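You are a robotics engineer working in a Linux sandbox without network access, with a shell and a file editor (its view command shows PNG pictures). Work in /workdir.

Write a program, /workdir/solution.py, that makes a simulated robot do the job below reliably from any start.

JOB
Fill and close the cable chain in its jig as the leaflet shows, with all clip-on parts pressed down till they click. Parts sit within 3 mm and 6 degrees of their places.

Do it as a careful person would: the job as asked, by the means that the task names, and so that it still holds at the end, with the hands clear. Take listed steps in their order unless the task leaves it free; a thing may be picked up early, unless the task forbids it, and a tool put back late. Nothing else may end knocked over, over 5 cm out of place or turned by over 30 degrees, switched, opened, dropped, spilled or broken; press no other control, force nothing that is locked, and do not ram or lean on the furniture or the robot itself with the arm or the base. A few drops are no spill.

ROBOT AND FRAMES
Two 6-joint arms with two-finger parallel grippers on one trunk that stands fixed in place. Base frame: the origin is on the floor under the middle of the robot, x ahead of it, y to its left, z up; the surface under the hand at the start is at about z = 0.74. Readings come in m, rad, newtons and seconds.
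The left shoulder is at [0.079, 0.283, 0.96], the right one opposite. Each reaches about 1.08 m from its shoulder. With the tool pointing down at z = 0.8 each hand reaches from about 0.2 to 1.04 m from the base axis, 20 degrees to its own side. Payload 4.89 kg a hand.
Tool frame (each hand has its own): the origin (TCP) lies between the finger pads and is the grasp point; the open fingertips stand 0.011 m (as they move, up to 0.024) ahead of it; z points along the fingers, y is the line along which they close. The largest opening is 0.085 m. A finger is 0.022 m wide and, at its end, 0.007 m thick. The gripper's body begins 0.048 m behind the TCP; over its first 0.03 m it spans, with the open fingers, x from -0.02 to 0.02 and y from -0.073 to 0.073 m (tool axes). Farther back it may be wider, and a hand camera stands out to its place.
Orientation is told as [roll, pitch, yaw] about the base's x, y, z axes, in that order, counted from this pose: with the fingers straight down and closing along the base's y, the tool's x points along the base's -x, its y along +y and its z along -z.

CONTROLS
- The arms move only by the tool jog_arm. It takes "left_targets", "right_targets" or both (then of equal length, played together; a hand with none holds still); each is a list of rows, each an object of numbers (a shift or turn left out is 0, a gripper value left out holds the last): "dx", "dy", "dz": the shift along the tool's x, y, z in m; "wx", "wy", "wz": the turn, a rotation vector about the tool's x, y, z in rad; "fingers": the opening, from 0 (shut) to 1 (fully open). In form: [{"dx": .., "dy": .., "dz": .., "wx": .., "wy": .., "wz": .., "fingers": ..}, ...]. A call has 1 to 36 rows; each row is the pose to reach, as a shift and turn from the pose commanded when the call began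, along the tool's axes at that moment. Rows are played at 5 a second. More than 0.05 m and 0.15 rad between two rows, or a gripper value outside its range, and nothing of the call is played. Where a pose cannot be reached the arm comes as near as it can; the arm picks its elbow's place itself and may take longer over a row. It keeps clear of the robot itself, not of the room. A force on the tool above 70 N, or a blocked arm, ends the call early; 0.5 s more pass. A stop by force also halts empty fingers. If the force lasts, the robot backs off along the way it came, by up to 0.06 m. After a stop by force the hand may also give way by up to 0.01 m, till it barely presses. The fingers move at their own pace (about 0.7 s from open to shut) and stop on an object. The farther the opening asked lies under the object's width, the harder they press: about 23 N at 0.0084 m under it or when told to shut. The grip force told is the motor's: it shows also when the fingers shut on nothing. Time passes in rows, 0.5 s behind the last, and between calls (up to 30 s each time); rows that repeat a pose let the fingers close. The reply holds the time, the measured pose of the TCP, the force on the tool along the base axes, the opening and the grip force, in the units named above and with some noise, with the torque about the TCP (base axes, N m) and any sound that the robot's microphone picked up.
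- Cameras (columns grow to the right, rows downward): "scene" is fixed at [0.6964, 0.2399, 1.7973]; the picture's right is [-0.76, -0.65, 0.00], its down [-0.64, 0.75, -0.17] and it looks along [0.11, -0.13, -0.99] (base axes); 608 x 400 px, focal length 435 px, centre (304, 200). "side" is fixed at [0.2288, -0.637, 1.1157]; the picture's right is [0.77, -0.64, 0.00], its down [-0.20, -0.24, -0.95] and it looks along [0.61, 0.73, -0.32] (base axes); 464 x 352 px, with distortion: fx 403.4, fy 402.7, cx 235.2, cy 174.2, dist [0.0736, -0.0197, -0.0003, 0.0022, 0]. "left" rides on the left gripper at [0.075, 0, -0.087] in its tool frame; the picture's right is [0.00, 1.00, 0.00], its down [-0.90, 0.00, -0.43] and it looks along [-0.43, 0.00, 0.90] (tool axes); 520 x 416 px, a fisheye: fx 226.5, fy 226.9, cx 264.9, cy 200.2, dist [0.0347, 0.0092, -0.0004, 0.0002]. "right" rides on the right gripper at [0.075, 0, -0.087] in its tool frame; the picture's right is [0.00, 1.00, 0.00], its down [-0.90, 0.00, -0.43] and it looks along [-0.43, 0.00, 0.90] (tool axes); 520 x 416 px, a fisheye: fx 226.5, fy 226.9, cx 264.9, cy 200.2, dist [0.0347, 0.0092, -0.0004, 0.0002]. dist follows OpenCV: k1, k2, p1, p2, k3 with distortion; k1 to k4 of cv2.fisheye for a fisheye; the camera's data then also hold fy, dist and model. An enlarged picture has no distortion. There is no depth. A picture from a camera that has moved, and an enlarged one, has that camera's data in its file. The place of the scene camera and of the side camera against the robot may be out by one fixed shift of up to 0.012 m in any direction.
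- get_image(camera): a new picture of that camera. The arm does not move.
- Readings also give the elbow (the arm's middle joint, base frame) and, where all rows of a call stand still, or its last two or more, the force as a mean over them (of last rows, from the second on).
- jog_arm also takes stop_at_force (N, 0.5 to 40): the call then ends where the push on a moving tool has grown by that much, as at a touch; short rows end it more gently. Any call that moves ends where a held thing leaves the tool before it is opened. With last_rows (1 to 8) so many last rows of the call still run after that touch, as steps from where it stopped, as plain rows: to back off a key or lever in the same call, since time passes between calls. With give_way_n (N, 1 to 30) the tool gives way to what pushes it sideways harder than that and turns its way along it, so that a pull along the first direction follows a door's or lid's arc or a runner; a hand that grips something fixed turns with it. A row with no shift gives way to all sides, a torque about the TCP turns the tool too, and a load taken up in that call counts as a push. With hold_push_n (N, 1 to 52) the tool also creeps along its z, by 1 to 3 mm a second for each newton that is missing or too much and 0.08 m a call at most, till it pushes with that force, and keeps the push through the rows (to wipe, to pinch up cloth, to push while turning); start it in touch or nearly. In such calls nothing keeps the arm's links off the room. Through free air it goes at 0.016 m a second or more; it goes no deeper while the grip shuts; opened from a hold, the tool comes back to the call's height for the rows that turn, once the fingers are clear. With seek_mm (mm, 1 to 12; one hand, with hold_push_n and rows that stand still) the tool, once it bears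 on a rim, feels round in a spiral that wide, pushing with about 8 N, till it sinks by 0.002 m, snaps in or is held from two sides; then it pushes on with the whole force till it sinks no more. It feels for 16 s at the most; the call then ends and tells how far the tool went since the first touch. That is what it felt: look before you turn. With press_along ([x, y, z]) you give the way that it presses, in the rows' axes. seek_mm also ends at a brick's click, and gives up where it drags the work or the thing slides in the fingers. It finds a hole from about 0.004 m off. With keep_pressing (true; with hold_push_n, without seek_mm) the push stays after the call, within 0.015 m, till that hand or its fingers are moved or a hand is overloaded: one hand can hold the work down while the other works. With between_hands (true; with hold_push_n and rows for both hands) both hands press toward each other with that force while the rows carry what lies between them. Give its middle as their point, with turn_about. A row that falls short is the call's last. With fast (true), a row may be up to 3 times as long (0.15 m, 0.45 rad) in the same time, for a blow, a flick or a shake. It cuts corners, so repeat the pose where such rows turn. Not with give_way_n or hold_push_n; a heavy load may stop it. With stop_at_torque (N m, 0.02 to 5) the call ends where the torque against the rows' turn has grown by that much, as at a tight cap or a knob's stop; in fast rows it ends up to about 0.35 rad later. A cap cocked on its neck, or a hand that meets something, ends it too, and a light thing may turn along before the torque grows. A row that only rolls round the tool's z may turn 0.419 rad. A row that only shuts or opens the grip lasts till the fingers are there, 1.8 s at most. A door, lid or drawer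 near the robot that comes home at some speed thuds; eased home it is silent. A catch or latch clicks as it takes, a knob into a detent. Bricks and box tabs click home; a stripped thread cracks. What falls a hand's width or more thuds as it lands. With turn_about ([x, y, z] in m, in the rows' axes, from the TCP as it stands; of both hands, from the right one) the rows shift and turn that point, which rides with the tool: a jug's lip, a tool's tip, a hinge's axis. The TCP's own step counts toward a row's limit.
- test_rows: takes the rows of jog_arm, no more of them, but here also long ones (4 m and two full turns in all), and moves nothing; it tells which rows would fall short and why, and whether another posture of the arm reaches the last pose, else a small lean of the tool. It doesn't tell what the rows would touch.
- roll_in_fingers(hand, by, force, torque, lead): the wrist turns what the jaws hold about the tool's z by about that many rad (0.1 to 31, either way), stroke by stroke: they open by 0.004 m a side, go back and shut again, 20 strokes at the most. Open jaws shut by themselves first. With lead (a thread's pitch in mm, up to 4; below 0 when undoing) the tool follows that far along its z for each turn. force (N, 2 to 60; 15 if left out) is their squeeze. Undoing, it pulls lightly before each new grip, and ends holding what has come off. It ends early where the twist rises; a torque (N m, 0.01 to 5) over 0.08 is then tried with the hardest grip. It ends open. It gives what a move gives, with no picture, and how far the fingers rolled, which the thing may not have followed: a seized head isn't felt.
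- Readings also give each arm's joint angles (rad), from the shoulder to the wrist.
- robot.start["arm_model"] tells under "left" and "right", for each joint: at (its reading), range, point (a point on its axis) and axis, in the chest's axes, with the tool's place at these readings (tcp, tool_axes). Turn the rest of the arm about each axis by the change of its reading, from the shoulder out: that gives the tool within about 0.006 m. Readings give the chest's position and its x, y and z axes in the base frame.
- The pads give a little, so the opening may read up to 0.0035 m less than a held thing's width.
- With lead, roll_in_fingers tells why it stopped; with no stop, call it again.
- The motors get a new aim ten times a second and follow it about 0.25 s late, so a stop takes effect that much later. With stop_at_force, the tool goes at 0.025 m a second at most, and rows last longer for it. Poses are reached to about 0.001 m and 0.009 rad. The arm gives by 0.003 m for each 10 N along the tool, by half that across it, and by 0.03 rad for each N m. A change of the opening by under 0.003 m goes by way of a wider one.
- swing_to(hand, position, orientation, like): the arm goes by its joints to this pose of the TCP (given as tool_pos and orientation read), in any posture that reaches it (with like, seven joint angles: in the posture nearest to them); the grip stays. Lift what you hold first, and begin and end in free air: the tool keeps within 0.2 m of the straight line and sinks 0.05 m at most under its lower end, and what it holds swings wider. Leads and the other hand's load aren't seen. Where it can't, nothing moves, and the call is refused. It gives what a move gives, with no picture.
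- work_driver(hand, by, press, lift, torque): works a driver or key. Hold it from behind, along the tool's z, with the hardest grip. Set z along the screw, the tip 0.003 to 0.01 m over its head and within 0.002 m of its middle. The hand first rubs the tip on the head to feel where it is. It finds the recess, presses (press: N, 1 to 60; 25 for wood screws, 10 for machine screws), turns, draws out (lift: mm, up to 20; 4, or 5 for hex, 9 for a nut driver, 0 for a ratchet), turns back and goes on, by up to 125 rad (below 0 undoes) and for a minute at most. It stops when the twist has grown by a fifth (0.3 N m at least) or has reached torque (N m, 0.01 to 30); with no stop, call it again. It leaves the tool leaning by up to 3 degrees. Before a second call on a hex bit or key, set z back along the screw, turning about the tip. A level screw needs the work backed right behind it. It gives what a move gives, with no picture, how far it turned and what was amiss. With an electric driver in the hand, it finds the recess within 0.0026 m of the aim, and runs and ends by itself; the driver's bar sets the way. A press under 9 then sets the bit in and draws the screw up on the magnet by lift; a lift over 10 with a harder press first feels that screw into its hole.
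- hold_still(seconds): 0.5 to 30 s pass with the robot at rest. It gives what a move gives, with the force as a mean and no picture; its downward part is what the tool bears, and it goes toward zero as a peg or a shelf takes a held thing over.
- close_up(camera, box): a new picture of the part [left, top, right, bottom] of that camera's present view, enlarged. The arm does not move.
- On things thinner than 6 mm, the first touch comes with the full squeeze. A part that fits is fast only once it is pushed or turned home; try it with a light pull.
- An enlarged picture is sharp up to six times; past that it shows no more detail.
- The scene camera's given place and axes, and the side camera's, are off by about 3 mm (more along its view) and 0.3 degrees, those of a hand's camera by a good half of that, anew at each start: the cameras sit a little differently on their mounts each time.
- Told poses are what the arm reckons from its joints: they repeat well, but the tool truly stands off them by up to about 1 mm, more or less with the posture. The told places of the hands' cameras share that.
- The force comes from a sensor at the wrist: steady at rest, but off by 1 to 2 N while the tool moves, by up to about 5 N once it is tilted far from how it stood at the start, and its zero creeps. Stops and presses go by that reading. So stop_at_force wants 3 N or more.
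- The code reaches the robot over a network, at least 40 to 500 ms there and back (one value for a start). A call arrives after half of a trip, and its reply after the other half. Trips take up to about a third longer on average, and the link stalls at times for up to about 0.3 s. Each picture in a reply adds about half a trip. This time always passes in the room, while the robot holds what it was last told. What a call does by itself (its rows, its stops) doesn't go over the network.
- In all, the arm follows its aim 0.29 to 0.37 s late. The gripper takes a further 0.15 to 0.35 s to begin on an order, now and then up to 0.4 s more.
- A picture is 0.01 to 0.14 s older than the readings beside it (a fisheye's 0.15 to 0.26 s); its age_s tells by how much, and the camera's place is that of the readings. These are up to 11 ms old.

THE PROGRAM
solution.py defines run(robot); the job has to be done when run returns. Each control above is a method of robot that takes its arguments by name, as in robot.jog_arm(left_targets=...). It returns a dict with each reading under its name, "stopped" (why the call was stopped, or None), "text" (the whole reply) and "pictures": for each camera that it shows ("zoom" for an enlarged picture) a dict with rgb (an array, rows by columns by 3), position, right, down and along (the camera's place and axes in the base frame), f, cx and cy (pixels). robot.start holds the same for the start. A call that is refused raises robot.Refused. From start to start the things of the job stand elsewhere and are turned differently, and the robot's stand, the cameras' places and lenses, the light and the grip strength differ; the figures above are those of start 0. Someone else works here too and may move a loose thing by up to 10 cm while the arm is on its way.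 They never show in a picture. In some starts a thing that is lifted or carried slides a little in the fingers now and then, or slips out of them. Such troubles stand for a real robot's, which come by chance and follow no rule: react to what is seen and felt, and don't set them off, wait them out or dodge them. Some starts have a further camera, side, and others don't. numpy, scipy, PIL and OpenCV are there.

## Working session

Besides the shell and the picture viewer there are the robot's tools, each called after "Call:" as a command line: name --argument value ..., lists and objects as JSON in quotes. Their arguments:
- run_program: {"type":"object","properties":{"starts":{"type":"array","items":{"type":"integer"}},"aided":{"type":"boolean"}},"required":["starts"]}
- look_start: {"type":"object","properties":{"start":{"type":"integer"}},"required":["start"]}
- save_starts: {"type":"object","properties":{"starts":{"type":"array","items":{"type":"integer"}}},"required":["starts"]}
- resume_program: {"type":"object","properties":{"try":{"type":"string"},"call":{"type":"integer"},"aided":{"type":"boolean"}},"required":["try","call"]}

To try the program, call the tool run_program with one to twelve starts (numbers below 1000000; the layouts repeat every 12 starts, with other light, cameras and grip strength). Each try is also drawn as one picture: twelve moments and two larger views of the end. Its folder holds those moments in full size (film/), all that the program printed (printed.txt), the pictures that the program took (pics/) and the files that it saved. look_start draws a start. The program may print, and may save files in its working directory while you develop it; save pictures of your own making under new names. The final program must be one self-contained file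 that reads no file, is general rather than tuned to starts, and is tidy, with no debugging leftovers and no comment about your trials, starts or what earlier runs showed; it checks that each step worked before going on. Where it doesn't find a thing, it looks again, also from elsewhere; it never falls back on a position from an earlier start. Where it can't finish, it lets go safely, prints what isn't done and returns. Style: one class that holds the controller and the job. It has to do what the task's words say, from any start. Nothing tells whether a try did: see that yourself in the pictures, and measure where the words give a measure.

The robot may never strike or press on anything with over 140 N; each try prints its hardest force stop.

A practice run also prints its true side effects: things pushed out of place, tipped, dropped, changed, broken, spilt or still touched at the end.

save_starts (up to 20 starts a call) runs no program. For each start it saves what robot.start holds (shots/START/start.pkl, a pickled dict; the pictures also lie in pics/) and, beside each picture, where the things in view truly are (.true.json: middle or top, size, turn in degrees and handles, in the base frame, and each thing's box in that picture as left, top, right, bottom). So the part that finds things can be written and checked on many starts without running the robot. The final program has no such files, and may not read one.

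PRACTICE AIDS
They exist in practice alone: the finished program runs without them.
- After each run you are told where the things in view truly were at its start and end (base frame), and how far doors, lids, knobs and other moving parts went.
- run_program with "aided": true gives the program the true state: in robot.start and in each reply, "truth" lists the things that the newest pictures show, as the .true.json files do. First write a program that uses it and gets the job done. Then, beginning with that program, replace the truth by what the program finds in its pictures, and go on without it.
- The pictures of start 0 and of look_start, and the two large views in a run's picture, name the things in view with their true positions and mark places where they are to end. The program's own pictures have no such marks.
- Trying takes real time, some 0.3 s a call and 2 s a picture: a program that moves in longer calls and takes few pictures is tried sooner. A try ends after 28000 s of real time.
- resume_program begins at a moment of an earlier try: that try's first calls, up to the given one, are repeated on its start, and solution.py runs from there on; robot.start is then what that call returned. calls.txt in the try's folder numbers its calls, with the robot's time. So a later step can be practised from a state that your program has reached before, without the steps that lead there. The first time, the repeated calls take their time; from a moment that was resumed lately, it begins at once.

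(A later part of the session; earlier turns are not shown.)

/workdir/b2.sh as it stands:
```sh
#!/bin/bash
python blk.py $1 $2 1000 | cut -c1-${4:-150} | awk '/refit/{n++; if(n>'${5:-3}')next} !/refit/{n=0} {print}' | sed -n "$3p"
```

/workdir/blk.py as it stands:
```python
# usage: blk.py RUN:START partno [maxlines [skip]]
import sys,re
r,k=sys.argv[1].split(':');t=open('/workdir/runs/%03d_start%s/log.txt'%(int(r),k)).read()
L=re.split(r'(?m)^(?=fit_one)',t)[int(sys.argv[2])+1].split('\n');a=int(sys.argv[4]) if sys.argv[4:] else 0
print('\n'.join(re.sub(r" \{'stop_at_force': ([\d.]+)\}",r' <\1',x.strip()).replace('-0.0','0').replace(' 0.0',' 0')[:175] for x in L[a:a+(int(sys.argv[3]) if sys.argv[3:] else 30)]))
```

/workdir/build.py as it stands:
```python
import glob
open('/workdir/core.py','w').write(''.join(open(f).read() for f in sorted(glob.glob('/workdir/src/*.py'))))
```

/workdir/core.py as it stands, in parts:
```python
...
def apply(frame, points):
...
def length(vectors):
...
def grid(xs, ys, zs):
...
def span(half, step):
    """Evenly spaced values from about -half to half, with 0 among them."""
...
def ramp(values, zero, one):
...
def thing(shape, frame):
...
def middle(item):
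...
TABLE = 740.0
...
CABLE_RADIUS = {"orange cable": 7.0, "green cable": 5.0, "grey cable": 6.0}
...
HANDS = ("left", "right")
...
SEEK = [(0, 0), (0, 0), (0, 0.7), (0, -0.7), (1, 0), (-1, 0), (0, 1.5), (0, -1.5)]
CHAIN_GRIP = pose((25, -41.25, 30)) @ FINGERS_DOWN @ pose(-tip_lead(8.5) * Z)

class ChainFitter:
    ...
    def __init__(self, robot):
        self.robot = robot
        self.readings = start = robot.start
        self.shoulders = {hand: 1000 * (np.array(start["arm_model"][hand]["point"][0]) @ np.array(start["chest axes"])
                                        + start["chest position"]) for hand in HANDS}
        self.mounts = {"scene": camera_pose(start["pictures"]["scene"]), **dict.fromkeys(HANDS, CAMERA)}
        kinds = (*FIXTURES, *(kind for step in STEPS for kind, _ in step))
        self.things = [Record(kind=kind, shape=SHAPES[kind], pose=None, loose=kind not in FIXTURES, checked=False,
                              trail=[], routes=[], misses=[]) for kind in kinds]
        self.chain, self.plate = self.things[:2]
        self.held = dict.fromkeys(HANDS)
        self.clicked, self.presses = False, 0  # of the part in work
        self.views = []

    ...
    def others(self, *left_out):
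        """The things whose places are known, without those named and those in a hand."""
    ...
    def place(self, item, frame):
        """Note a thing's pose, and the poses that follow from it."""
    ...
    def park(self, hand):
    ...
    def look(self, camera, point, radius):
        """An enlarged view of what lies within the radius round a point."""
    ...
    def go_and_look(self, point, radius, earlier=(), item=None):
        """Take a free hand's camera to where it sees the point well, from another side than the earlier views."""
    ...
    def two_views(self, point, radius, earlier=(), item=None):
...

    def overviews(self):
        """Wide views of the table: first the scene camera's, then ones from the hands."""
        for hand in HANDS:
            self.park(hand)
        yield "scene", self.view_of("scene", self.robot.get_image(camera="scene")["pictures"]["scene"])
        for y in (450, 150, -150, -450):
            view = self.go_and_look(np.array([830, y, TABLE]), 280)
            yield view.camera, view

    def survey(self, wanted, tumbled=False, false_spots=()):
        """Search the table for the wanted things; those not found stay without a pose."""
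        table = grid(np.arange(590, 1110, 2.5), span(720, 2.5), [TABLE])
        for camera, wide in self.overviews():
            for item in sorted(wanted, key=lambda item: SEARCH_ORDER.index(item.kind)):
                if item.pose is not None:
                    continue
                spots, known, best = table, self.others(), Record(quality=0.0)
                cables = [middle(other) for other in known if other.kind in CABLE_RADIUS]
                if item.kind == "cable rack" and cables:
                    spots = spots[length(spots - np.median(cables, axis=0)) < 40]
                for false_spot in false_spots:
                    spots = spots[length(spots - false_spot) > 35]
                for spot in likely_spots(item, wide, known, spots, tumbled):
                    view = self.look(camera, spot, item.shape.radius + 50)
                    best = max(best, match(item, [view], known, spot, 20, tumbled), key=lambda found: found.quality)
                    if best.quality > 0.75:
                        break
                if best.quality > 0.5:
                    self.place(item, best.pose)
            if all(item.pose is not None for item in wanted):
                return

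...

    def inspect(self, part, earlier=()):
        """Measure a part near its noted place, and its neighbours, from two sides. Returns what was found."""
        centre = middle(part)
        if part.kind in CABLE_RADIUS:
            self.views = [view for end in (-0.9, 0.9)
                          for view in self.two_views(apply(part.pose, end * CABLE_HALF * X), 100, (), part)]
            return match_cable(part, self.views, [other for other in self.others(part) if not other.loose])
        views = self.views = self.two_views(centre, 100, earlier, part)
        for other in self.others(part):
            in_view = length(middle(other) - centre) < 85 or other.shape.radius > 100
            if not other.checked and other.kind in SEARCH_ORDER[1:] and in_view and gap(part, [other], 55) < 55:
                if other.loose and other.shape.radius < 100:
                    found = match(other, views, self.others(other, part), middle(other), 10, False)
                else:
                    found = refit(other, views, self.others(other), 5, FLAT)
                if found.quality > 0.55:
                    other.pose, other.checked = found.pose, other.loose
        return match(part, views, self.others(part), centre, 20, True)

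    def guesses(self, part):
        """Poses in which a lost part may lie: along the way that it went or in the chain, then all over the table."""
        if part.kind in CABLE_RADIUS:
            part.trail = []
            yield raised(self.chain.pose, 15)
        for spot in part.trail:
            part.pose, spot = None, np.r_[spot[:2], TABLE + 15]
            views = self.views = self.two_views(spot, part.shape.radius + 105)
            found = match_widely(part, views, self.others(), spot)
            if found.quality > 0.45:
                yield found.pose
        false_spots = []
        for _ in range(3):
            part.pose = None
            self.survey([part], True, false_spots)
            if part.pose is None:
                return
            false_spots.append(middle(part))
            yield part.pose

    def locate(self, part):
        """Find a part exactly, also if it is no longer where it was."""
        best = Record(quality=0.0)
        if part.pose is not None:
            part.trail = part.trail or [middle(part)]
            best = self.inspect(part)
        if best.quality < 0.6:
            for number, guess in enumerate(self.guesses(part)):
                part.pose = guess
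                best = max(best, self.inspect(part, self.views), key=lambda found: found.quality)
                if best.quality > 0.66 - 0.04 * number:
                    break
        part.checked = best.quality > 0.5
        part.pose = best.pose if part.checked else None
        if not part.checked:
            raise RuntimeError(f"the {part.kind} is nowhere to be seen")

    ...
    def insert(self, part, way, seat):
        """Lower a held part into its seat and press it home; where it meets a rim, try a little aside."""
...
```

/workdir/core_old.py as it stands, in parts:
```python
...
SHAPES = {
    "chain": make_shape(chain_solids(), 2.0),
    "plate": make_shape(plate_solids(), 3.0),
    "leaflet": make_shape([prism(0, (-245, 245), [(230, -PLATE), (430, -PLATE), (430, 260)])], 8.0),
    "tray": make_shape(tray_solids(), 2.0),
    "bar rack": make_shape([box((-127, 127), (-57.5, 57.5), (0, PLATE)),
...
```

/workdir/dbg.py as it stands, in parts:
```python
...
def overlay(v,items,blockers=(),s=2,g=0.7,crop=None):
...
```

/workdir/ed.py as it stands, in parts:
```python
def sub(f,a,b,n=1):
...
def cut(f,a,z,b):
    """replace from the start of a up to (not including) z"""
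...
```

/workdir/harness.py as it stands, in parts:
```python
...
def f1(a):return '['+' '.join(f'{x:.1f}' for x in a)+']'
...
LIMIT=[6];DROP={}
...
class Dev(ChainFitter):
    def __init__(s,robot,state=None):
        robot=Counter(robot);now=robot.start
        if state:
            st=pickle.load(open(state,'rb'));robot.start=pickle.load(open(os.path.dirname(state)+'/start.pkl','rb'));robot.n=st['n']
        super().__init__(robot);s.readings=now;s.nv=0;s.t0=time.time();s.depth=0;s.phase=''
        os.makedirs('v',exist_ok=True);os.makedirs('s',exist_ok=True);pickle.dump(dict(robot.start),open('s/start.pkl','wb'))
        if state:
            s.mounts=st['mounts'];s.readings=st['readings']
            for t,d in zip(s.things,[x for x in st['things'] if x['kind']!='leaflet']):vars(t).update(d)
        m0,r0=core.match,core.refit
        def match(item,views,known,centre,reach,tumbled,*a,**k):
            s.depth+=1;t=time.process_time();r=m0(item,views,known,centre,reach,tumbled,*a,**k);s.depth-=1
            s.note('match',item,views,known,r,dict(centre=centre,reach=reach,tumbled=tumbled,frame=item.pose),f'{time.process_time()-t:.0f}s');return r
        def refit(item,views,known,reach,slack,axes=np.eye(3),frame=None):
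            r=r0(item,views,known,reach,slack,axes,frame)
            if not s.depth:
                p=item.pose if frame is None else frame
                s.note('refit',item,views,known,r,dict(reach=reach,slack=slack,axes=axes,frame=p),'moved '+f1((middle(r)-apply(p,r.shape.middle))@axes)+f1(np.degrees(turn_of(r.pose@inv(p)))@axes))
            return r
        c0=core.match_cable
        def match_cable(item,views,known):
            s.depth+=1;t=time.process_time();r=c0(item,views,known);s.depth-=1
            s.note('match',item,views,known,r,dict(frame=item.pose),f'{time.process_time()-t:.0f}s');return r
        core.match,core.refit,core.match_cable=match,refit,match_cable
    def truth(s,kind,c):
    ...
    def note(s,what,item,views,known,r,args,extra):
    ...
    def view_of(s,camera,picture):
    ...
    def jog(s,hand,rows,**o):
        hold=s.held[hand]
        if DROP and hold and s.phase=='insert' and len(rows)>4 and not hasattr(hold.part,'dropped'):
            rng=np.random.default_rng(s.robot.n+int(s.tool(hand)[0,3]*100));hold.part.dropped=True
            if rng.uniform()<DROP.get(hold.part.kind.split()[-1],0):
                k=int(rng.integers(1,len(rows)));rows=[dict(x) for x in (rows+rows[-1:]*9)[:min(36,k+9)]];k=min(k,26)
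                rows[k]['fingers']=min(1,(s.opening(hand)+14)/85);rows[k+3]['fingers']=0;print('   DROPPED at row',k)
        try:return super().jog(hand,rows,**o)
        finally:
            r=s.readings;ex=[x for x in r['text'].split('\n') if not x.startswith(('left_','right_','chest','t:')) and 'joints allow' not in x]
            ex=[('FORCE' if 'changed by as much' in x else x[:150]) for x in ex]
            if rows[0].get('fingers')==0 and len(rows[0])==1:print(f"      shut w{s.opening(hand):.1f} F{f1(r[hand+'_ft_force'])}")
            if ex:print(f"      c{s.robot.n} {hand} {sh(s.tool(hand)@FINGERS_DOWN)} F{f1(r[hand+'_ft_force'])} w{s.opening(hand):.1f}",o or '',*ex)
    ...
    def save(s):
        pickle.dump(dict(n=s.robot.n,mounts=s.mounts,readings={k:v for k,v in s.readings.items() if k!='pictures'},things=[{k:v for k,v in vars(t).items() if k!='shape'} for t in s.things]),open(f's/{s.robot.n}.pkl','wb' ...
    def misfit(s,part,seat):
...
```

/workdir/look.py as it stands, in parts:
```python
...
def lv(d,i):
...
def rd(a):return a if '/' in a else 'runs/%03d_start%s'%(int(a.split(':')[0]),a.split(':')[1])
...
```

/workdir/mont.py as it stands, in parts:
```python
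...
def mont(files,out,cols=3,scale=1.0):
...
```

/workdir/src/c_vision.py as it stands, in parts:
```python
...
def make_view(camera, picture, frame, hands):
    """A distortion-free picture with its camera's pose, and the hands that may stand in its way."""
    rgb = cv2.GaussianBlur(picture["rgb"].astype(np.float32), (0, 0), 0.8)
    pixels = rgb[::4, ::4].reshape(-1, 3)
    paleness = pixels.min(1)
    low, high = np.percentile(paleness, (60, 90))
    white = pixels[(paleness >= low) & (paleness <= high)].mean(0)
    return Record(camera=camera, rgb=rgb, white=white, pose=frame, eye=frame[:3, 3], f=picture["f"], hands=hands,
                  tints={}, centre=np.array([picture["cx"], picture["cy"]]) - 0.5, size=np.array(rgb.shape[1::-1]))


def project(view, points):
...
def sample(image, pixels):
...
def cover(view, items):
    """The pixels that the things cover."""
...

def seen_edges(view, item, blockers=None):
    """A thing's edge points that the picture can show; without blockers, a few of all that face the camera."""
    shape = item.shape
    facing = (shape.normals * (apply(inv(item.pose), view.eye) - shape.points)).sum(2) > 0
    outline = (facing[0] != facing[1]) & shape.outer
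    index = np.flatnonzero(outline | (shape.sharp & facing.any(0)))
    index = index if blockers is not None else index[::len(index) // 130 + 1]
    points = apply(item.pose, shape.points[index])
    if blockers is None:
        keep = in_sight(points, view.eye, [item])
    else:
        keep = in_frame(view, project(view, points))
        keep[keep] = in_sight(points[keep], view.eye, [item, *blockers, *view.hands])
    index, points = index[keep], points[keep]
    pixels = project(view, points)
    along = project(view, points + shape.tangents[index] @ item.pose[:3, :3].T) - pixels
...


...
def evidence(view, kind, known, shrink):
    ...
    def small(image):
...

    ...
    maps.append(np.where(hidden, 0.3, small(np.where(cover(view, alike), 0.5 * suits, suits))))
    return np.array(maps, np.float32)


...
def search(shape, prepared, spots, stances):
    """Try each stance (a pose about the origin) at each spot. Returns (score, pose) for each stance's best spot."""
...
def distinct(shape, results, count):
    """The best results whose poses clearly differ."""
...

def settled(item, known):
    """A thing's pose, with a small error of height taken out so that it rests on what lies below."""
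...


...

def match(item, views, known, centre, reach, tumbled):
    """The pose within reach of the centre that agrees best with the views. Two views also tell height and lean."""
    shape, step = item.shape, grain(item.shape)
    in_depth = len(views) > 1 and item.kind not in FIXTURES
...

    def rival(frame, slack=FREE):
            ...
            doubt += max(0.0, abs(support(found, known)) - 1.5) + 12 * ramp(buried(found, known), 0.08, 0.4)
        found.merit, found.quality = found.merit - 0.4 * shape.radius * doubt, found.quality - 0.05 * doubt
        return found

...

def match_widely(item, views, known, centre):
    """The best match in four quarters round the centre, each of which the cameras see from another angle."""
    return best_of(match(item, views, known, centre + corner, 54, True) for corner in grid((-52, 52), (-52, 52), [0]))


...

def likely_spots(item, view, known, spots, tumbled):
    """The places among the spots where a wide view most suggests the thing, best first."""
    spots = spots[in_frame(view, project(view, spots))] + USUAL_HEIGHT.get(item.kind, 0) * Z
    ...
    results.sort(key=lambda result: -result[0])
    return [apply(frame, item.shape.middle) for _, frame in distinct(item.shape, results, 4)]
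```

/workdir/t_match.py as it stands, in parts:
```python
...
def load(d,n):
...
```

```bash
cd /workdir && cp -r src src_v21 && python - <<'E'
from ed import *
sub('c','''                  tints={}, centre=np.array([picture["cx"], picture["cy"]]) - 0.5, size=np.array(rgb.shape[1::-1]))
''','''                  centre=np.array([picture["cx"], picture["cy"]]) - 0.5, size=np.array(rgb.shape[1::-1]),
                  tints={}, promise=np.ones(rgb.shape[:2], np.float32))
''')
sub('c','''def seen_edges(view, item, blockers=None):''','''def narrow_down(view, earlier, former):
    """Mark where a fixed camera may show a thing: where its earlier view differs, or at the thing's former place."""
    old, new = earlier.rgb / earlier.white, view.rgb / view.white
    jitter = 0.25 * length(cv2.morphologyEx(old, cv2.MORPH_GRADIENT, np.ones((3, 3), np.uint8)))
    stayed = cv2.dilate(cover(view, former).astype(np.float32), np.ones((9, 9), np.uint8))
    view.promise = np.maximum(ramp(length(new - old) - jitter, 0.04, 0.14), stayed).astype(np.float32)
    return view


def seen_edges(view, item, blockers=None):''')
sub('c','''    return np.array(maps, np.float32)
''','''    return np.array(maps, np.float32) * small(view.promise)
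''')
sub('c','''def settled(item, known):''','''def promise(item, view, known):
    """How far (0 to 1) a pose keeps to the places where the view may show the thing."""
    pixels = seen_edges(view, item, known).pixels
    return sample(view.promise, pixels[None]).mean() if len(pixels) else 1.0


def settled(item, known):''')
sub('c','''def match(item, views, known, centre, reach, tumbled):
    """The pose within reach of the centre that agrees best with the views. Two views also tell height and lean."""
''','''def match(item, views, known, centre, reach, tumbled, overview=None):
    """The pose within reach of the centre that agrees best with the views. Two views also tell height and lean."""
''')
sub('c','''        found.merit, found.quality = found.merit - 0.4''','''        if overview:
            doubt += 5 * ramp(promise(found, overview, known), 0.55, 0.15)
        found.merit, found.quality = found.merit - 0.4''')
sub('c','''def match_widely(item, views, known, centre):''','''def match_widely(item, views, known, centre, overview):''')
sub('c','''54, True) for corner''','''54, True, overview) for corner''')
sub('c','''def likely_spots(item, view, known, spots, tumbled):
    """The places among the spots where a wide view most suggests the thing, best first."""''','''def likely_poses(item, view, known, spots, tumbled):
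    """The poses over the spots in which a wide view most suggests the thing, best first."""''')
sub('c','''    return [apply(frame, item.shape.middle) for _, frame in distinct(item.shape, results, 4)]''','''    return [frame for _, frame in distinct(item.shape, results, 4)]''')
sub('f','''                for spot in likely_spots(item, wide, known, spots, tumbled):
                    view = self.look(camera, spot, item.shape.radius + 50)''','''                for frame in likely_poses(item, wide, known, spots, tumbled):
                    spot = apply(frame, item.shape.middle)
                    view = self.look(wide.camera, spot, item.shape.radius + 50)''')
sub('f','''        table = grid(np.arange(590, 1110, 2.5), span(720, 2.5), [TABLE])
        for camera, wide in self.overviews():''','''        for wide in self.wide_views():''')
sub('f','spots, known, best = table,','spots, known, best = TABLE_SPOTS,')
sub('f','CHAIN_GRIP = ','TABLE_SPOTS = grid(np.arange(590, 1110, 2.5), span(720, 2.5), [TABLE])\nCHAIN_GRIP = ')
cut('f','    def overviews(self):','    def survey(','''    def overview(self):
        for hand in HANDS:
            self.park(hand)
        return self.view_of("scene", self.robot.get_image(camera="scene")["pictures"]["scene"])

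    def wide_views(self):
        """Views of the table: first the scene camera's, then ones from the hands."""
        yield self.overview()
        for y in (450, 150, -150, -450):
            yield self.go_and_look(np.array([830, y, TABLE]), 280)

    def trace(self, part):
        """An overview that tells where a part may have got to since work on it began."""
        view = self.overview()
        part.outset = part.outset or (view, [] if part.pose is None else [thing(part.shape, part.pose)])
        return narrow_down(view, *part.outset)

''')
sub('f','trail=[], routes=[]','outset=None, trail=[], routes=[]')
sub('f','def inspect(self, part, earlier=()):','def inspect(self, part, overview, earlier=()):')
sub('f','return match(part, views, self.others(part), centre, 20, True)','return match(part, views, self.others(part), centre, 30 if earlier else 20, True, overview)')
cut('f','    def guesses(self, part):','        part.checked = best.quality','''    def guesses(self, part):
        """Poses in which a lost part may lie, first with the overview that shows a change there, then any."""
        overview = self.trace(part)
        for frame in likely_poses(part, overview, self.others(part), TABLE_SPOTS + 8 * Z, True)[:3]:
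            yield frame, overview
        for spot in part.trail * (part.kind not in CABLE_RADIUS):
            part.pose, spot = None, np.r_[spot[:2], TABLE + 15]
            views = self.views = self.two_views(spot, part.shape.radius + 105)
            found = match_widely(part, views, self.others(), spot, overview)
            if found.quality > 0.45:
                yield found.pose, overview
        false_spots = []
        for _ in range(3):
            part.pose = None
            self.survey([part], True, false_spots)
            if part.pose is None:
                return
            false_spots.append(middle(part))
            yield part.pose, None

    def locate(self, part):
        """Find a part exactly, also if it is no longer where it was."""
        best = Record(quality=0.0)
        if part.pose is not None:
            part.trail = part.trail or [middle(part)]
            best = self.inspect(part, self.trace(part))
        for number, (guess, overview) in enumerate(self.guesses(part) if best.quality < 0.6 else ()):
            for _ in range(3):
                part.pose = guess
                found = self.inspect(part, overview, self.views)
                best, guess = max(best, found, key=lambda rival: rival.quality), found.pose
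                if not 0.3 < found.quality < 0.66:
                    break
            if best.quality > 0.58 - 0.03 * min(number, 2):
                break
''')
sub('harness.py',"s.note('match',item,views,known,r,dict(centre=centre,reach=reach,tumbled=tumbled,frame=item.pose),f'{time.process_time()-t:.0f}s');return r\n        def refit","s.note('match',item,views,known,r,dict(centre=centre,reach=reach,tumbled=tumbled,frame=item.pose,over=a and a[0] and (a[0].id,item.outset[0].id,[x.pose for x in item.outset[1]])),f'{time.process_time()-t:.0f}s'+(f' P{core.promise(r,a[0],known):.2f}' if a and a[0] else ''));return r\n        def refit")
sub('harness.py',"        core.match,core.refit,core.match_cable=","""        l0=core.likely_poses
        def likely_poses(item,view,known,spots,tumbled):
            R=l0(item,view,known,spots,tumbled)
            if view.promise.min()<1:
                s.note('likely',item,[view],known,Record(shape=item.shape,pose=R[0],quality=0,merit=0),dict(over=(view.id,item.outset[0].id,[x.pose for x in item.outset[1]])),' '.join(f1(apply(r,item.shape.middle)[:2]) for r in R))
            return R
        core.likely_poses=likely_poses
        core.match,core.refit,core.match_cable=""")
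sub('harness.py',"if k!='shape'} for t in s.things]","if k not in('shape','outset')} for t in s.things]")
E
python build.py; cat > t_chg.py <<'E'
from t_match import *
d=rd('21:30');a,b=lv(d,31),lv(d,648)
narrow_down(b,a,[])
cv2.imwrite('pics/a.png',cv2.resize((b.promise*255).astype(np.uint8),None,fx=2,fy=2))
E
python t_chg.py; cat fake.py | head -40
```

```text
from look import *
def fake(c):
    """kinematic stand-in for offline dry runs"""
    def jog_arm(**k):
        h='left' if 'left_targets' in k else 'right';r=k[h+'_targets'][-1];T=c.tool(h)@pose(1000*np.array([r.get(a,0) for a in('dx','dy','dz')]),[r.get(a,0) for a in('wx','wy','wz')])
        R=dict(c.readings);R[h+'_tool_pos']=T[:3,3]/1000;R[h+'_orientation']=Rotation.from_matrix((T@FINGERS_DOWN)[:3,:3]).as_euler('xyz');R['stopped']=None;R['text']=''
        if 'fingers' in r:R[h+'_width']=r['fingers']*.085
        print(h,len(k[h+'_targets']),sh(T@FINGERS_DOWN),{a:b for a,b in k.items() if 'targets' not in a});return R
    c.robot.jog_arm=jog_arm;return c
```

```bash
cd /workdir && python - <<'E'
from ed import *
sub('harness.py',"k=int(rng.integers(1,len(rows)));","k=int(rng.integers(1 if rng.uniform()<.35 else max(1,len(rows)-7),len(rows)));")
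E
cat > solution.py <<'E'
import sys,os; sys.path.insert(0,'/workdir')
import harness
harness.DROP.update(separator=.3,bracket=.3,comb=.4,cable=.4,crossbar=.6,marker=.7)
harness.LIMIT[0]=8
from harness import run
E
rm -f STOP
```

```text
(no output)
```

Call:
run_program --starts '[42,43,44,45]' --aided true

```text
start 42: the program ran to its end; ended at 3203 s after 1199 calls; force stops 0; side effects: none; picture: runs/022_start42/film.png
truly, at the start (base frame, m): strain relief comb middle [0.897, 0.242, 0.766], turned -63.0 degrees; strain relief comb middle [0.917, 0.203, 0.766], turned -63.0 degrees; orange cable length middle [0.992, -0.138, 0.763], turned -89.0 degrees; green cable length middle [1.024, -0.138, 0.761], turned -89.0 degrees; grey cable length middle [1.056, -0.137, 0.762], turned -89.0 degrees; separator middle [0.705, 0.182, 0.768], turned -63.0 degrees; separator middle [0.734, 0.125, 0.768], turned -63.0 degrees; separator middle [0.741, 0.2, 0.768], turned -63.0 degrees; separator middle [0.77, 0.143, 0.768], turned -63.0 degrees; separator middle [0.777, 0.218, 0.768], turned -63.0 degrees; separator middle [0.806, 0.16, 0.768], turned -63.0 degrees; black end bracket middle [0.707, -0.002, 0.758], turned -45.0 degrees; blue end bracket middle [0.702, -0.136, 0.758], turned 138.0 degrees; crossbar middle [0.756, -0.498, 0.746], turned 108.0 degrees; crossbar middle [0.95, -0.364, 0.746], turned -154.0 degrees; crossbar middle [1.027, -0.436, 0.746], turned -54.0 degrees
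truly, at the end (base frame, m): strain relief comb middle [0.869, 0.06, 0.77], turned -90.0 degrees; strain relief comb middle [0.87, -0.261, 0.77], turned -90.0 degrees; orange cable length middle [0.896, -0.1, 0.762], turned -90.0 degrees; green cable length middle [0.871, -0.1, 0.76], turned -90.0 degrees; grey cable length middle [0.844, -0.102, 0.761], turned -90.0 degrees; separator middle [0.856, -0.101, 0.766], turned -90.0 degrees; separator middle [0.882, -0.2, 0.766], turned -89.0 degrees; separator middle [0.882, 0.0, 0.766], turned 90.0 degrees; separator middle [0.856, -0.201, 0.766], turned -90.0 degrees; separator middle [0.856, -0.001, 0.766], turned -90.0 degrees; separator middle [0.882, -0.1, 0.766], turned 90.0 degrees; black end bracket middle [0.869, 0.053, 0.767], turned -90.0 degrees; blue end bracket middle [0.87, -0.254, 0.767], turned -90.0 degrees; crossbar middle [0.869, -0.15, 0.784], turned 90.0 degrees; crossbar middle [0.869, 0.0, 0.784], turned -90.0 degrees; crossbar middle [0.869, -0.05, 0.784], turned -90.0 degrees

start 43: the program ran to its end; ended at 3204 s after 1150 calls; force stops 0; side effects: none; picture: runs/022_start43/film.png
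truly, at the start (base frame, m): strain relief comb middle [0.931, 0.207, 0.766], turned -114.0 degrees; strain relief comb middle [0.914, 0.166, 0.766], turned -114.0 degrees; orange cable length middle [0.988, -0.127, 0.763], turned -86.0 degrees; green cable length middle [1.02, -0.125, 0.761], turned -86.0 degrees; grey cable length middle [1.052, -0.122, 0.762], turned -86.0 degrees; separator middle [0.763, 0.315, 0.768], turned -114.0 degrees; separator middle [0.737, 0.257, 0.768], turned -114.0 degrees; separator middle [0.799, 0.299, 0.768], turned -114.0 degrees; separator middle [0.774, 0.241, 0.768], turned -114.0 degrees; separator middle [0.836, 0.283, 0.768], turned -114.0 degrees; separator middle [0.81, 0.225, 0.768], turned -114.0 degrees; black end bracket middle [0.664, 0.017, 0.758], turned -15.0 degrees; blue end bracket middle [0.716, -0.24, 0.758], turned -108.0 degrees; crossbar middle [0.683, -0.312, 0.746], turned 85.0 degrees; crossbar middle [0.72, -0.108, 0.746], turned 164.0 degrees; crossbar middle [0.92, -0.42, 0.758], turned -34.0 degrees
truly, at the end (base frame, m): strain relief comb middle [0.87, 0.06, 0.77], turned -90.0 degrees; strain relief comb middle [0.87, -0.261, 0.77], turned -90.0 degrees; orange cable length middle [0.897, -0.101, 0.762], turned -90.0 degrees; green cable length middle [0.87, -0.101, 0.76], turned 90.0 degrees; grey cable length middle [0.843, -0.101, 0.761], turned -90.0 degrees; separator middle [0.857, 0.0, 0.766], turned 90.0 degrees; separator middle [0.857, -0.2, 0.766], turned 90.0 degrees; separator middle [0.883, -0.001, 0.766], turned -90.0 degrees; separator middle [0.883, -0.101, 0.766], turned 90.0 degrees; separator middle [0.857, -0.1, 0.766], turned -90.0 degrees; separator middle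 [0.883, -0.201, 0.766], turned 90.0 degrees; black end bracket middle [0.87, 0.053, 0.767], turned -90.0 degrees; blue end bracket middle [0.869, -0.254, 0.767], turned -90.0 degrees; crossbar middle [0.87, -0.2, 0.784], turned 90.0 degrees; crossbar middle [0.87, 0.0, 0.784], turned 90.0 degrees; crossbar middle [0.87, -0.05, 0.784], turned 90.0 degrees

start 44: the program ran to its end; ended at 1910 s after 897 calls; force stops 0; side effects: none; picture: runs/022_start44/film.png
truly, at the start (base frame, m): strain relief comb middle [0.883, 0.144, 0.766], turned -79.0 degrees; strain relief comb middle [0.891, 0.1, 0.766], turned -79.0 degrees; orange cable length middle [0.996, -0.038, 0.762], turned 93.0 degrees; green cable length middle [1.029, -0.144, 0.761], turned -90.0 degrees; grey cable length middle [1.061, -0.143, 0.762], turned -90.0 degrees; separator middle [0.682, 0.139, 0.768], turned -79.0 degrees; separator middle [0.694, 0.076, 0.768], turned -79.0 degrees; separator middle [0.721, 0.146, 0.768], turned -79.0 degrees; separator middle [0.733, 0.083, 0.768], turned -79.0 degrees; separator middle [0.761, 0.153, 0.768], turned -79.0 degrees; separator middle [0.772, 0.09, 0.768], turned -79.0 degrees; black end bracket middle [0.676, -0.159, 0.758], turned -164.0 degrees; blue end bracket middle [0.653, -0.293, 0.758], turned -173.0 degrees; crossbar middle [0.658, -0.572, 0.746], turned 71.0 degrees; crossbar middle [0.844, -0.545, 0.746], turned -101.0 degrees; crossbar middle [0.931, -0.47, 0.755], turned -63.0 degrees
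truly, at the end (base frame, m): strain relief comb middle [0.869, 0.01, 0.77], turned -90.0 degrees; strain relief comb middle [0.869, -0.31, 0.77], turned -90.0 degrees; orange cable length middle [0.896, -0.15, 0.762], turned 90.0 degrees; green cable length middle [0.869, -0.15, 0.76], turned 90.0 degrees; grey cable length middle [0.844, -0.151, 0.761], turned -90.0 degrees; separator middle [0.882, -0.15, 0.766], turned -90.0 degrees; separator middle [0.882, -0.05, 0.766], turned -90.0 degrees; separator middle [0.856, -0.15, 0.766], turned -90.0 degrees; separator middle [0.882, -0.25, 0.766], turned -90.0 degrees; separator middle [0.856, -0.05, 0.766], turned -90.0 degrees; separator middle [0.856, -0.25, 0.766], turned -90.0 degrees; black end bracket middle [0.869, 0.004, 0.767], turned -90.0 degrees; blue end bracket middle [0.869, -0.304, 0.767], turned -90.0 degrees; crossbar middle [0.869, -0.1, 0.784], turned 90.0 degrees; crossbar middle [0.869, -0.25, 0.784], turned -90.0 degrees; crossbar middle [0.869, -0.15, 0.784], turned -90.0 degrees

start 45: the program ran to its end; ended at 3978 s after 1517 calls; force stops 0; side effects: none; picture: runs/022_start45/film.png
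truly, at the start (base frame, m): strain relief comb middle [0.954, 0.218, 0.766], turned -112.0 degrees; strain relief comb middle [0.937, 0.177, 0.766], turned -112.0 degrees; orange cable length middle [0.971, -0.105, 0.763], turned -86.0 degrees; green cable length middle [1.002, -0.102, 0.761], turned -86.0 degrees; grey cable length middle [1.034, -0.1, 0.762], turned -86.0 degrees; separator middle [0.782, 0.322, 0.768], turned -112.0 degrees; separator middle [0.758, 0.263, 0.768], turned -112.0 degrees; separator middle [0.819, 0.307, 0.768], turned -112.0 degrees; separator middle [0.795, 0.248, 0.768], turned -112.0 degrees; separator middle [0.856, 0.292, 0.768], turned -112.0 degrees; separator middle [0.832, 0.233, 0.768], turned -112.0 degrees; black end bracket middle [0.697, -0.064, 0.758], turned -176.0 degrees; blue end bracket middle [0.713, -0.276, 0.758], turned 115.0 degrees; crossbar middle [0.925, -0.323, 0.746], turned 96.0 degrees; crossbar middle [0.725, -0.552, 0.746], turned 160.0 degrees; crossbar middle [0.716, -0.171, 0.746], turned -125.0 degrees
truly, at the end (base frame, m): strain relief comb middle [0.871, 0.06, 0.77], turned -90.0 degrees; strain relief comb middle [0.87, -0.261, 0.77], turned -91.0 degrees; orange cable length middle [0.898, -0.101, 0.762], turned -90.0 degrees; green cable length middle [0.87, -0.101, 0.76], turned -91.0 degrees; grey cable length middle [0.843, -0.1, 0.761], turned -90.0 degrees; separator middle [0.857, 0.0, 0.766], turned 90.0 degrees; separator middle [0.857, -0.2, 0.766], turned 90.0 degrees; separator middle [0.857, -0.1, 0.766], turned 90.0 degrees; separator middle [0.883, -0.2, 0.766], turned -90.0 degrees; separator middle [0.883, 0.0, 0.766], turned -90.0 degrees; separator middle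 [0.883, -0.1, 0.766], turned -90.0 degrees; black end bracket middle [0.87, 0.054, 0.767], turned -90.0 degrees; blue end bracket middle [0.87, -0.254, 0.767], turned -91.0 degrees; crossbar middle [0.87, -0.2, 0.784], turned 90.0 degrees; crossbar middle [0.87, -0.15, 0.784], turned -90.0 degrees; crossbar middle [0.87, -0.1, 0.784], turned -90.0 degrees
```

```bash
cd /workdir; cat summ.py; python summ.py 22; for s in 42 43 44 45; do grep -c DROPPED runs/022_start$s/log.txt; tail -2 runs/022_start$s/log.txt | cut -c1-200; done
```

```text
# usage: summ.py RUN [starts]: one line per start, then the troubled steps
import sys,glob,re
for d in sorted(glob.glob('/workdir/runs/%03d_start*'%int(sys.argv[1])),key=lambda d:int(d.split('start')[1])):
    k=d.split('start')[1]
    if sys.argv[2:] and k not in sys.argv[2:]:continue
    t=open(d+'/log.txt').read();B=re.split(r'(?m)^(?=fit_one)',t);last=re.findall(r'c\d+ t\d+ real.*',t)[-1]
    print('==',k,'layout',int(k)%12,len(B)-1,'parts',last,'|',t.strip().split('\n')[-1][:100])
    for i,b in enumerate(B[1:]):
        b=re.sub(r'pick_up .*?(lay|pass to seat|seat|stand|pass|tip over|fetch) ',lambda m:m[1].replace(' ','_').upper()+' ',b);b=b.replace('   take','    take');b=re.sub(r'(?m)^  File.*','',b);acts=re.findall(r'(?m)^ {1,3}(\w+) |^(Trying again: .*|SKIP|Stopped.*|Traceback)',b);seq=[(a or re.sub(r'the (\w+ cable|\w+ bracket|separator|comb|crossbar|marker)|as they should|the fingers|\.','',c.replace('Trying again: ','!'))[:40].strip()) for a,c in acts]
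        h=b.split('\n')[0].split();nf=len(re.findall('FORCE',b));odd=re.findall(r'heard: (?!snap)\w+|stopped in row.{0,70}',b);odd=[x[14:] for x in odd if 'left the tool' not in x and 'thud' not in x];
        norm=['advance','LAY' if 'green' in h else 'SEAT','insert']+['advance']*('cable' in h)
        cost=max([0]+[float(a)+float(c) for a,c in re.findall(r'cost ([\d.]+)\+([\d.]+)',b)])
        if seq!=norm or nf>1+('comb' in h) or odd or cost>4:print('  ',i,' '.join(h[1:-4]),f'F{nf} cost{cost:.0f}',' '.join(seq).replace('advance','|'),*odd)
== 42 layout 6 19 parts c1127 t2993 real2822 cpu504 MB508 | The chain is filled and closed.
   3 separator c133 F1 cost4 | SEAT insert DROPPED ! slipped out of | PASS_TO_SEAT hand_over insert
   5 separator c228 F2 cost4 | SEAT insert DROPPED ! slipped out of | PASS hand_over set_down | SEAT insert
   6 black bracket c319 F1 cost1 | SEAT insert DROPPED ! slipped out of | SEAT insert
   7 blue bracket c374 F1 cost2 | SEAT insert DROPPED ! slipped out of | SEAT insert
   8 comb c427 F2 cost5 | SEAT insert DROPPED ! slipped out of | SEAT insert
   9 comb c481 F3 cost0 | STAND set_down | SEAT insert
   10 orange cable c534 F0 cost0 | SEAT insert DROPPED ! slipped out of | SEAT insert |
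   11 green cable c612 F0 cost6 | LAY insert DROPPED ! slipped out of | LAY insert |
   12 grey cable c690 F0 cost5 | SEAT insert DROPPED ! slipped out of | SEAT insert |
   14 crossbar c800 F1 cost1 | SEAT insert DROPPED ! slipped out of | SEAT ! is no longer where it was | SEAT insert
   15 crossbar c880 F1 cost4 | PASS_TO_SEAT hand_over insert DROPPED ! slipped out of | SEAT insert
   17 crossbar c975 F17 cost3 | SEAT insert DROPPED ! slipped out of | SEAT insert review_hold ! does not go into its seat set_down | PASS_TO_SEAT hand_over insert
   18 marker c1127 F1 cost1 | SEAT insert DROPPED ! slipped out of | PASS_TO_SEAT hand_over insert
== 43 layout 7 19 parts c1077 t2994 real2801 cpu590 MB511 | The chain is filled and closed.
   2 separator c95 F1 cost1 | SEAT insert DROPPED ! slipped out of | SEAT insert
   4 separator c176 F1 cost2 | SEAT insert DROPPED ! slipped out of | PASS_TO_SEAT hand_over insert
   5 separator c243 F2 cost5 | SEAT insert DROPPED ! slipped out of | PASS ! is no longer where it was | PASS ! is no longer where it was | PASS hand_over set_down | SEAT insert
   9 comb c463 F3 cost2 | STAND set_down | SEAT insert DROPPED ! slipped out of | PASS_TO_SEAT hand_over insert
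   10 orange cable c596 F0 cost4 | SEAT insert DROPPED ! slipped out of | SEAT insert | push_along |
   11 green cable c698 F0 cost2 | LAY insert DROPPED ! slipped out of | SEAT insert |
   13 crossbar c832 F2 cost3 | SEAT insert DROPPED ! slipped out of | FETCH set_down | SEAT insert
   15 crossbar c933 F2 cost2 | SEAT insert DROPPED ! slipped out of | PASS_TO_SEAT hand_over insert
   16 crossbar c999 F1 cost2 | SEAT insert DROPPED ! slipped out of | SEAT insert
   18 marker c1077 F1 cost2 | SEAT insert DROPPED ! slipped out of | PASS_TO_SEAT hand_over insert
== 44 layout 8 19 parts c826 t1757 real1678 cpu306 MB479 | The chain is filled and closed.
   0 separator c52 F1 cost2 | SEAT insert DROPPED ! slipped out of | PASS_TO_SEAT hand_over insert
   6 black bracket c263 F1 cost1 | SEAT ! is no longer where it was | SEAT insert
   7 blue bracket c319 F2 cost1 | clear_away STAND set_down | SEAT insert
   8 comb c378 F4 cost0 | SEAT insert review_hold
   10 orange cable c457 F0 cost1 | SEAT insert DROPPED ! slipped out of | SEAT insert |
   16 crossbar c726 F1 cost1 | SEAT insert DROPPED ! slipped out of | SEAT insert
   17 crossbar c776 F1 cost2 | SEAT insert DROPPED ! slipped out of | SEAT insert
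   18 marker c826 F1 cost1 | SEAT insert DROPPED ! slipped out of | PASS_TO_SEAT hand_over insert
== 45 layout 9 19 parts c1489 t3920 real4858 cpu1401 MB483 | The chain is filled and closed.
   1 separator c69 F2 cost8 | SEAT insert DROPPED ! slipped out of | STAND set_down | SEAT insert
   6 black bracket c269 F2 cost1 | SEAT insert review_hold
   9 comb c369 F2 cost8 | STAND set_down ! slipped out of | SEAT insert DROPPED ! slipped out of | PASS_TO_SEAT ! did not close on | survey survey survey ! is nowhere to be seen | survey survey survey ! is nowhere to be seen | FETCH ! did not close on | SEAT insert
   10 orange cable c803 F0 cost8 | SEAT insert DROPPED ! slipped out of | SEAT insert |
   13 crossbar c990 F13 cost6 | SEAT insert DROPPED ! slipped out of | TIP_OVER set_down | PASS_TO_SEAT hand_over insert review_hold ! does not go into its seat set_down | FETCH set_down | PASS hand_over set_down | SEAT insert
   14 crossbar c1265 F1 cost2 | SEAT insert DROPPED ! slipped out of | SEAT insert |
   15 crossbar c1324 F1 cost1 | SEAT insert DROPPED ! slipped out of | PASS_TO_SEAT hand_over insert
   16 crossbar c1389 F1 cost2 | SEAT insert DROPPED ! slipped out of | SEAT insert
   17 crossbar c1439 F1 cost1 | SEAT insert DROPPED ! slipped out of | SEAT insert
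12
    MISFIT marker [0.1 0.5 -0.7] 0.4
The chain is filled and closed.
10
    MISFIT marker [-0.2 -0.5 -0.4] 0.2
The chain is filled and closed.
5
    MISFIT marker [0.0 0.7 -0.6] 0.1
The chain is filled and closed.
8
    MISFIT marker [-0.2 0.2 -0.1] 0.1
The chain is filled and closed.
```

```bash
cd /workdir && python - <<'E'
import re,glob
for d in sorted(glob.glob('runs/022_*')):
    t=open(d+'/log.txt').read()
    for b in re.split(r'(?m)^  advance',t)[1:]:
        if 'likely#' in b:
            kind=b.split('  c')[0].strip();out=[]
            for l in b.split('\n'):
                m=re.match(r'\s+(likely|match)#(\d+) (.*?) q(\S+) m(\S+) (\[.*?\])',l)
                if m and m[3]==kind:
                    P=re.search(r' P(\S+)',l);e=re.search(r'ERR \[(.*?)\]',l);e=round(sum(float(x)**2 for x in e[1].split())**.5) if e else '?'
                    if m[1]=='likely':out.append(f'L#{m[2]} e{e}')
                    elif P or 'cable' in kind:out.append(f"q{m[4][1:]}{'P'+P[1] if P else ''}e{e}")
            print(d[-2:],kind[:9],' '.join(out[:9]),len(out) if len(out)>9 else '')
E
```

```text
42 separator L#204 e10 q.76P0.66e0 
42 separator L#226 e15 q.73P0.68e1 
42 black bra L#244 e8 q.85P1.00e1 
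42 blue brac L#256 e24 q.78P0.87e1 
42 comb L#271 e23 q.79P0.80e1 
42 orange ca L#295 e8 q.96e1 
42 green cab L#307 e26 q.85e1 
42 grey cabl L#319 e26 q.87e0 
42 crossbar L#342 e9 q.88P1.00e1 
42 crossbar q0.39P0.81e? L#349 e9 q.81P1.00e0 
42 crossbar L#366 e29 q.78P0.78e1 
42 crossbar L#386 e? q.77P0.87e? 
42 marker L#440 e? q.66P1.00e? 
43 separator L#187 e3 q.69P0.99e1 
43 separator L#208 e15 q.83P0.52e0 
43 separator L#222 e23 q.82P0.58e1 
43 comb L#280 e38 q.27P0.34e30 q.33P0.55e? q0.03P0.20e? q.20P0.64e? q.24P0.00e? q.03P0.05e34 q.25P0.00e? q.29P0.00e? 14
43 orange ca L#308 e26 q.00e1 
43 green cab L#323 e23 q.99e1 
43 crossbar L#346 e? q.87P1.00e? 
43 crossbar L#370 e? q.74P0.98e? 
43 crossbar L#385 e10 q.73P1.00e1 
43 marker L#406 e? q.81P0.99e? 
44 separator L#176 e1 q.72P0.95e1 
44 black bra q.14P0.97e? L#239 e8 q.87P1.00e0 
44 orange ca L#302 e15 q.97e0 
44 crossbar L#363 e3 q.84P0.97e1 
44 crossbar L#376 e37 q.83P0.53e28 
44 marker L#387 e? q.82P0.99e? 
45 separator L#179 e9 q.63P0.83e2 q.64P0.86e1 q.59P0.89e1 
45 comb L#275 e9 q.74P0.63e2 
45 comb L#280 e? q.05P0.00e? q.40P0.64e28 q.05P0.00e35 q.55P0.54e? q.23P0.84e? 
45 comb q.19P0.87e? L#292 e? q.35P0.44e35 q0.11P0.00e? q.31P0.61e8 q.21P0.00e? q.35P0.57e? q.20P0.08e? q.21P0.00e? 24
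45 comb L#335 e? q.04P0.00e? q.40P0.65e24 q.37P0.64e20 q.45P0.50e4 q.22P0.67e? q.24P0.00e? q.24P0.00e? q.16P0.00e? 22
45 comb L#377 e? q.09P0.00e? q.88P0.69e1 
45 comb q.48P0.50e? L#383 e27 q.34P0.56e20 q.60P0.59e0 q.88P0.72e1 
45 orange ca L#398 e26 q.91e1 
45 crossbar L#435 e11 q.78P0.93e1 
45 crossbar q.23P0.75e13 L#441 e13 q.50P0.94e1 q.47P0.95e0 q.55P0.94e1 q.52P0.94e0 q.59P0.94e5 q.49P0.94e1 
45 crossbar L#512 e26 q.74P0.75e? 
45 crossbar L#529 e? q.74P0.90e? 
45 crossbar L#544 e28 q.82P0.61e0 
45 crossbar L#557 e9 q.77P1.00e0 
```

```bash
cd /workdir && ./b2.sh 22:43 9 '1,60' 170 0; ./b2.sh 22:43 10 '1,30' 170 0; cat > t_over.py <<'E'
from t_match import *
def over(d,f):
    a,b,P=f.args['over'];return narrow_down(lv(d,a),lv(d,b),[thing(SHAPES[f.kind],p) for p in P]),lv(d,b)
if __name__=='__main__':
  ims=[]
  for n in sys.argv[1:]:
    if ':' in n:d=rd(n);continue
    f=load(d,n);v,b=over(d,f);c=1000*np.array(min(f.truth,key=lambda t:length(1000*np.array(t['centre'])-middle(f.item)))['centre']) if f.truth else middle(f.item)
    c=tuple(map(float,project(v,(c+middle(f.item))/2)))
    cr=lambda im,s:cv2.resize(cv2.getRectSubPix(im,(100*s,100*s),(c[0]*s,c[1]*s)),(300,300),interpolation=cv2.INTER_CUBIC)
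    ims+=[cr(overlay(b,[],[],1),1),cr(overlay(v,[],[],1),1),cr(overlay(v,[f.item],[],3),3),cr(np.dstack([(v.promise*255).astype(np.uint8)]*3),1)]
  mont(ims,'pics/a.png',4,1)
E
python t_over.py 22:43 280 22:45 275 280 335
```

```text
fit_one comb  c463 t1225 real1050 cpu161 MB232
advance comb  c463
match#274 comb q0.67 m215 [913.5 166.0 748.0][0.0 0 66.5] 11s P1.00 ERR [-0.5 0 0] yaw -114.0 tilt 0
pick_up comb stand 5.1 c472
take comb left cost 0+0.1 w5.0/17.0 tilt 0 tip[0.0 7.5 19.0] c472
shut w4.8 F[0.5 0.1 0.6]
set_down comb left cost 0+0.1 w5.0/17.0 tilt 0 tip[0.0 7.5 19.0] c480
c484 left [662.6 2.5 782.8][0.4 0.3 -23.1] F[0.7 0.6 0.7] w4.8 <3.5 FORCE
advance comb  c486
match#277 comb q0.84 m309 [669.2 -0.2 740.1][0.0 0 66.8] 1s P0.87 ERR [0.2 -0.2 0.1] yaw -113.0 tilt 0
pick_up comb seat 0.1 c495
take comb right cost 0+0.1 w5.0/17.0 tilt 0 tip[0.0 19.5 15.0] c495
shut w4.8 F[-0.5 0.9 0.2]
insert comb right cost 0+0.1 w5.0/10.0 tilt 0 tip[0.0 19.5 15.0]  c503
DROPPED at row 12
Trying again: the comb slipped out of the fingers.
check_chain c504
advance comb  c510
likely#280 comb q0.00 m0 [782.5 -173.3 789.0][90.0 0 76.7] [800.0 -177.5] [922.5 160.0] [875.0 172.5] [777.5 -150.0] ERR [-30.0 13.5 19.0] yaw 78.0 tilt 172
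match#281 comb q0.27 m1 [800.3 -197.0 776.2][-179.9 -7.3 -0.6] 12s P0.34 ERR [-27.4 -6.0 -11.7] yaw 78.0 tilt 172
match#283 comb q0.33 m22 [959.1 177.9 777.2][-89.1 28.2 156.5] 11s P0.55 ERR?
match#285 comb q03 m-81 [893.0 151.2 781.0][89.6 -2.9 66.5] 12s P0.20 ERR?
match#287 comb q0.20 m2 [883.0 161.3 781.0][88.6 5.4 66.4] 12s P0.64 ERR?
match#288 comb q0.24 m-34 [810.0 -236.3 770.0][48.0 5.5 0.3] 13s P0.00 ERR?
match#289 comb q0.03 m-17 [805.4 -227.3 791.7][112.4 3.5 179.5] 13s P0.05 ERR [-24.0 -19.6 14.9] yaw 78.0 tilt 172
match#290 comb q0.25 m-8 [983.4 -240.0 749.4][-10.6 32.4 -178.4] 13s P0.00 ERR?
match#291 comb q0.29 m-16 [955.9 -249.9 787.6][119.7 36.1 -173.4] 13s P0.00 ERR?
match#292 comb q0.36 m33 [789.1 -183.9 782.5][92.3 -3.1 178.4] 14s P0.54 ERR?
match#293 comb q0.39 m45 [789.4 -180.3 781.0][-88.2 2.9 -0.8] 13s P0.56 ERR?
match#294 comb q0.62 m142 [830.0 -193.9 788.1][180.0 0 77.8] 13s P0.57 ERR [0 -2.9 0.1] yaw 78.0 tilt 172
match#295 comb q0.33 m-17 [809.6 -167.9 751.9][2.9 -2.2 5.8] 14s P0.40 ERR [-21.1 22.1 -0.2] yaw 78.0 tilt 172
match#296 comb q0.69 m151 [830.0 -194.0 787.3][179.4 -6.9 78.2] 12s P0.56 ERR [0.6 -0.9 -0.5] yaw 78.0 tilt 172
pick_up comb pass to seat 8.1 c559
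take comb left cost 1.6+0.6 w5.0/17.0 tilt 46 tip[0.0 27.8 6.2] c559
shut w4.8 F[-0.2 0.3 -0.4]
hand_over comb pass to seat 8.1 c570
shut w4.8 F[0.2 -0.2 1.9]
insert comb right cost 0.3+0.1 w5.0/10.0 tilt 15 tip[0.0 5.5 24.4]  c585
c592 right [857.7 -260.5 800.0][0.0 -14.2 -0.4] F[-0.4 1.3 2.1] w4.8 <5 FORCE
c593 right [858.1 -260.6 800.0][0.0 -14.2 -0.4] F[-0.8 1.5 2.2] w4.8 <12 FORCE
ended at [0.3 -0.7 0.2][-0.4 0 -0.2] clicked False
MISFIT comb [-0.5 0.1 0.1] 0.3

fit_one orange cable  c596 t1688 real1639 cpu362 MB315
advance orange cable  c596
match#305 orange cable q0.99 m871 [988.6 -127.1 762.5][-1.3 0.1 94.0] 5s ERR [0.6 -0.1 -0.5] yaw -86.0 tilt 0
pick_up orange cable seat 3.5 c611
take orange cable right cost 0.4+0.0 w14.0/26.0 tilt 18 tip[-0.5 0 -5.0] c611
shut w14.1 F[-1.0 0.7 1.2]
insert orange cable right cost 0.1+0.0 w14.0/19.0 tilt 5 tip[-0.5 0 -5.0]  c619
DROPPED at row 5
c620 right [893.8 -100.8 845.2][-4.8 -0.2 90.1] F[-0.7 1.0 0.5] w0.0  heard: thud
Trying again: the orange cable slipped out of the fingers.
check_chain c620
advance orange cable  c626
likely#308 orange cable q0.00 m0 [950.0 -107.5 771.0][0.0 0 92.3] [950.0 -107.5] [945.0 0] [1057.5 700.0] [895.0 -720.0] ERR [-8.0 3.5 24.0] yaw -89.0 tilt 113
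match#309 orange cable q1.00 m799 [958.3 -111.4 746.3][5.5 0 91.5] 4s ERR [0.3 -0.4 -0.7] yaw -89.0 tilt 113
pick_up orange cable seat 9.2 c641
take orange cable right cost 0.7+3.4 w14.0/26.0 tilt 0 tip[154.1 0 -3.0] c641
shut w13.6 F[-0.9 0.5 1.0]
insert orange cable right cost 0.1+3.4 w14.0/19.0 tilt 0 tip[154.1 0 -3.0]  c649
ended at [-0.2 0.7 32.3][-0.3 -0.3 -0.4] clicked False
advance orange cable  c657
match#314 orange cable q0.93 m770 [895.6 -102.0 761.2][2.8 0 -90.0] 5s ERR [0.6 0 -0.8] yaw -90.0 tilt 113
MISFIT orange cable [1.6 -0.3 -0.5] 0.1
MISFIT orange cable [1.8 -0.5 -0.4] 0
push_along orange cable  c674
shut w0.0 F[-0.5 1.2 0.1]
advance orange cable  c681
match#317 orange cable q0.88 m751 [895.2 -101.0 761.7][-1.1 0 -90.1] 5s ERR [0.2 0 -0.3] yaw -90.0 tilt 113
MISFIT orange cable [0.6 -0.7 -0.1] 0
MISFIT orange cable [0.6 -0.5 -0.3] 0.1
```

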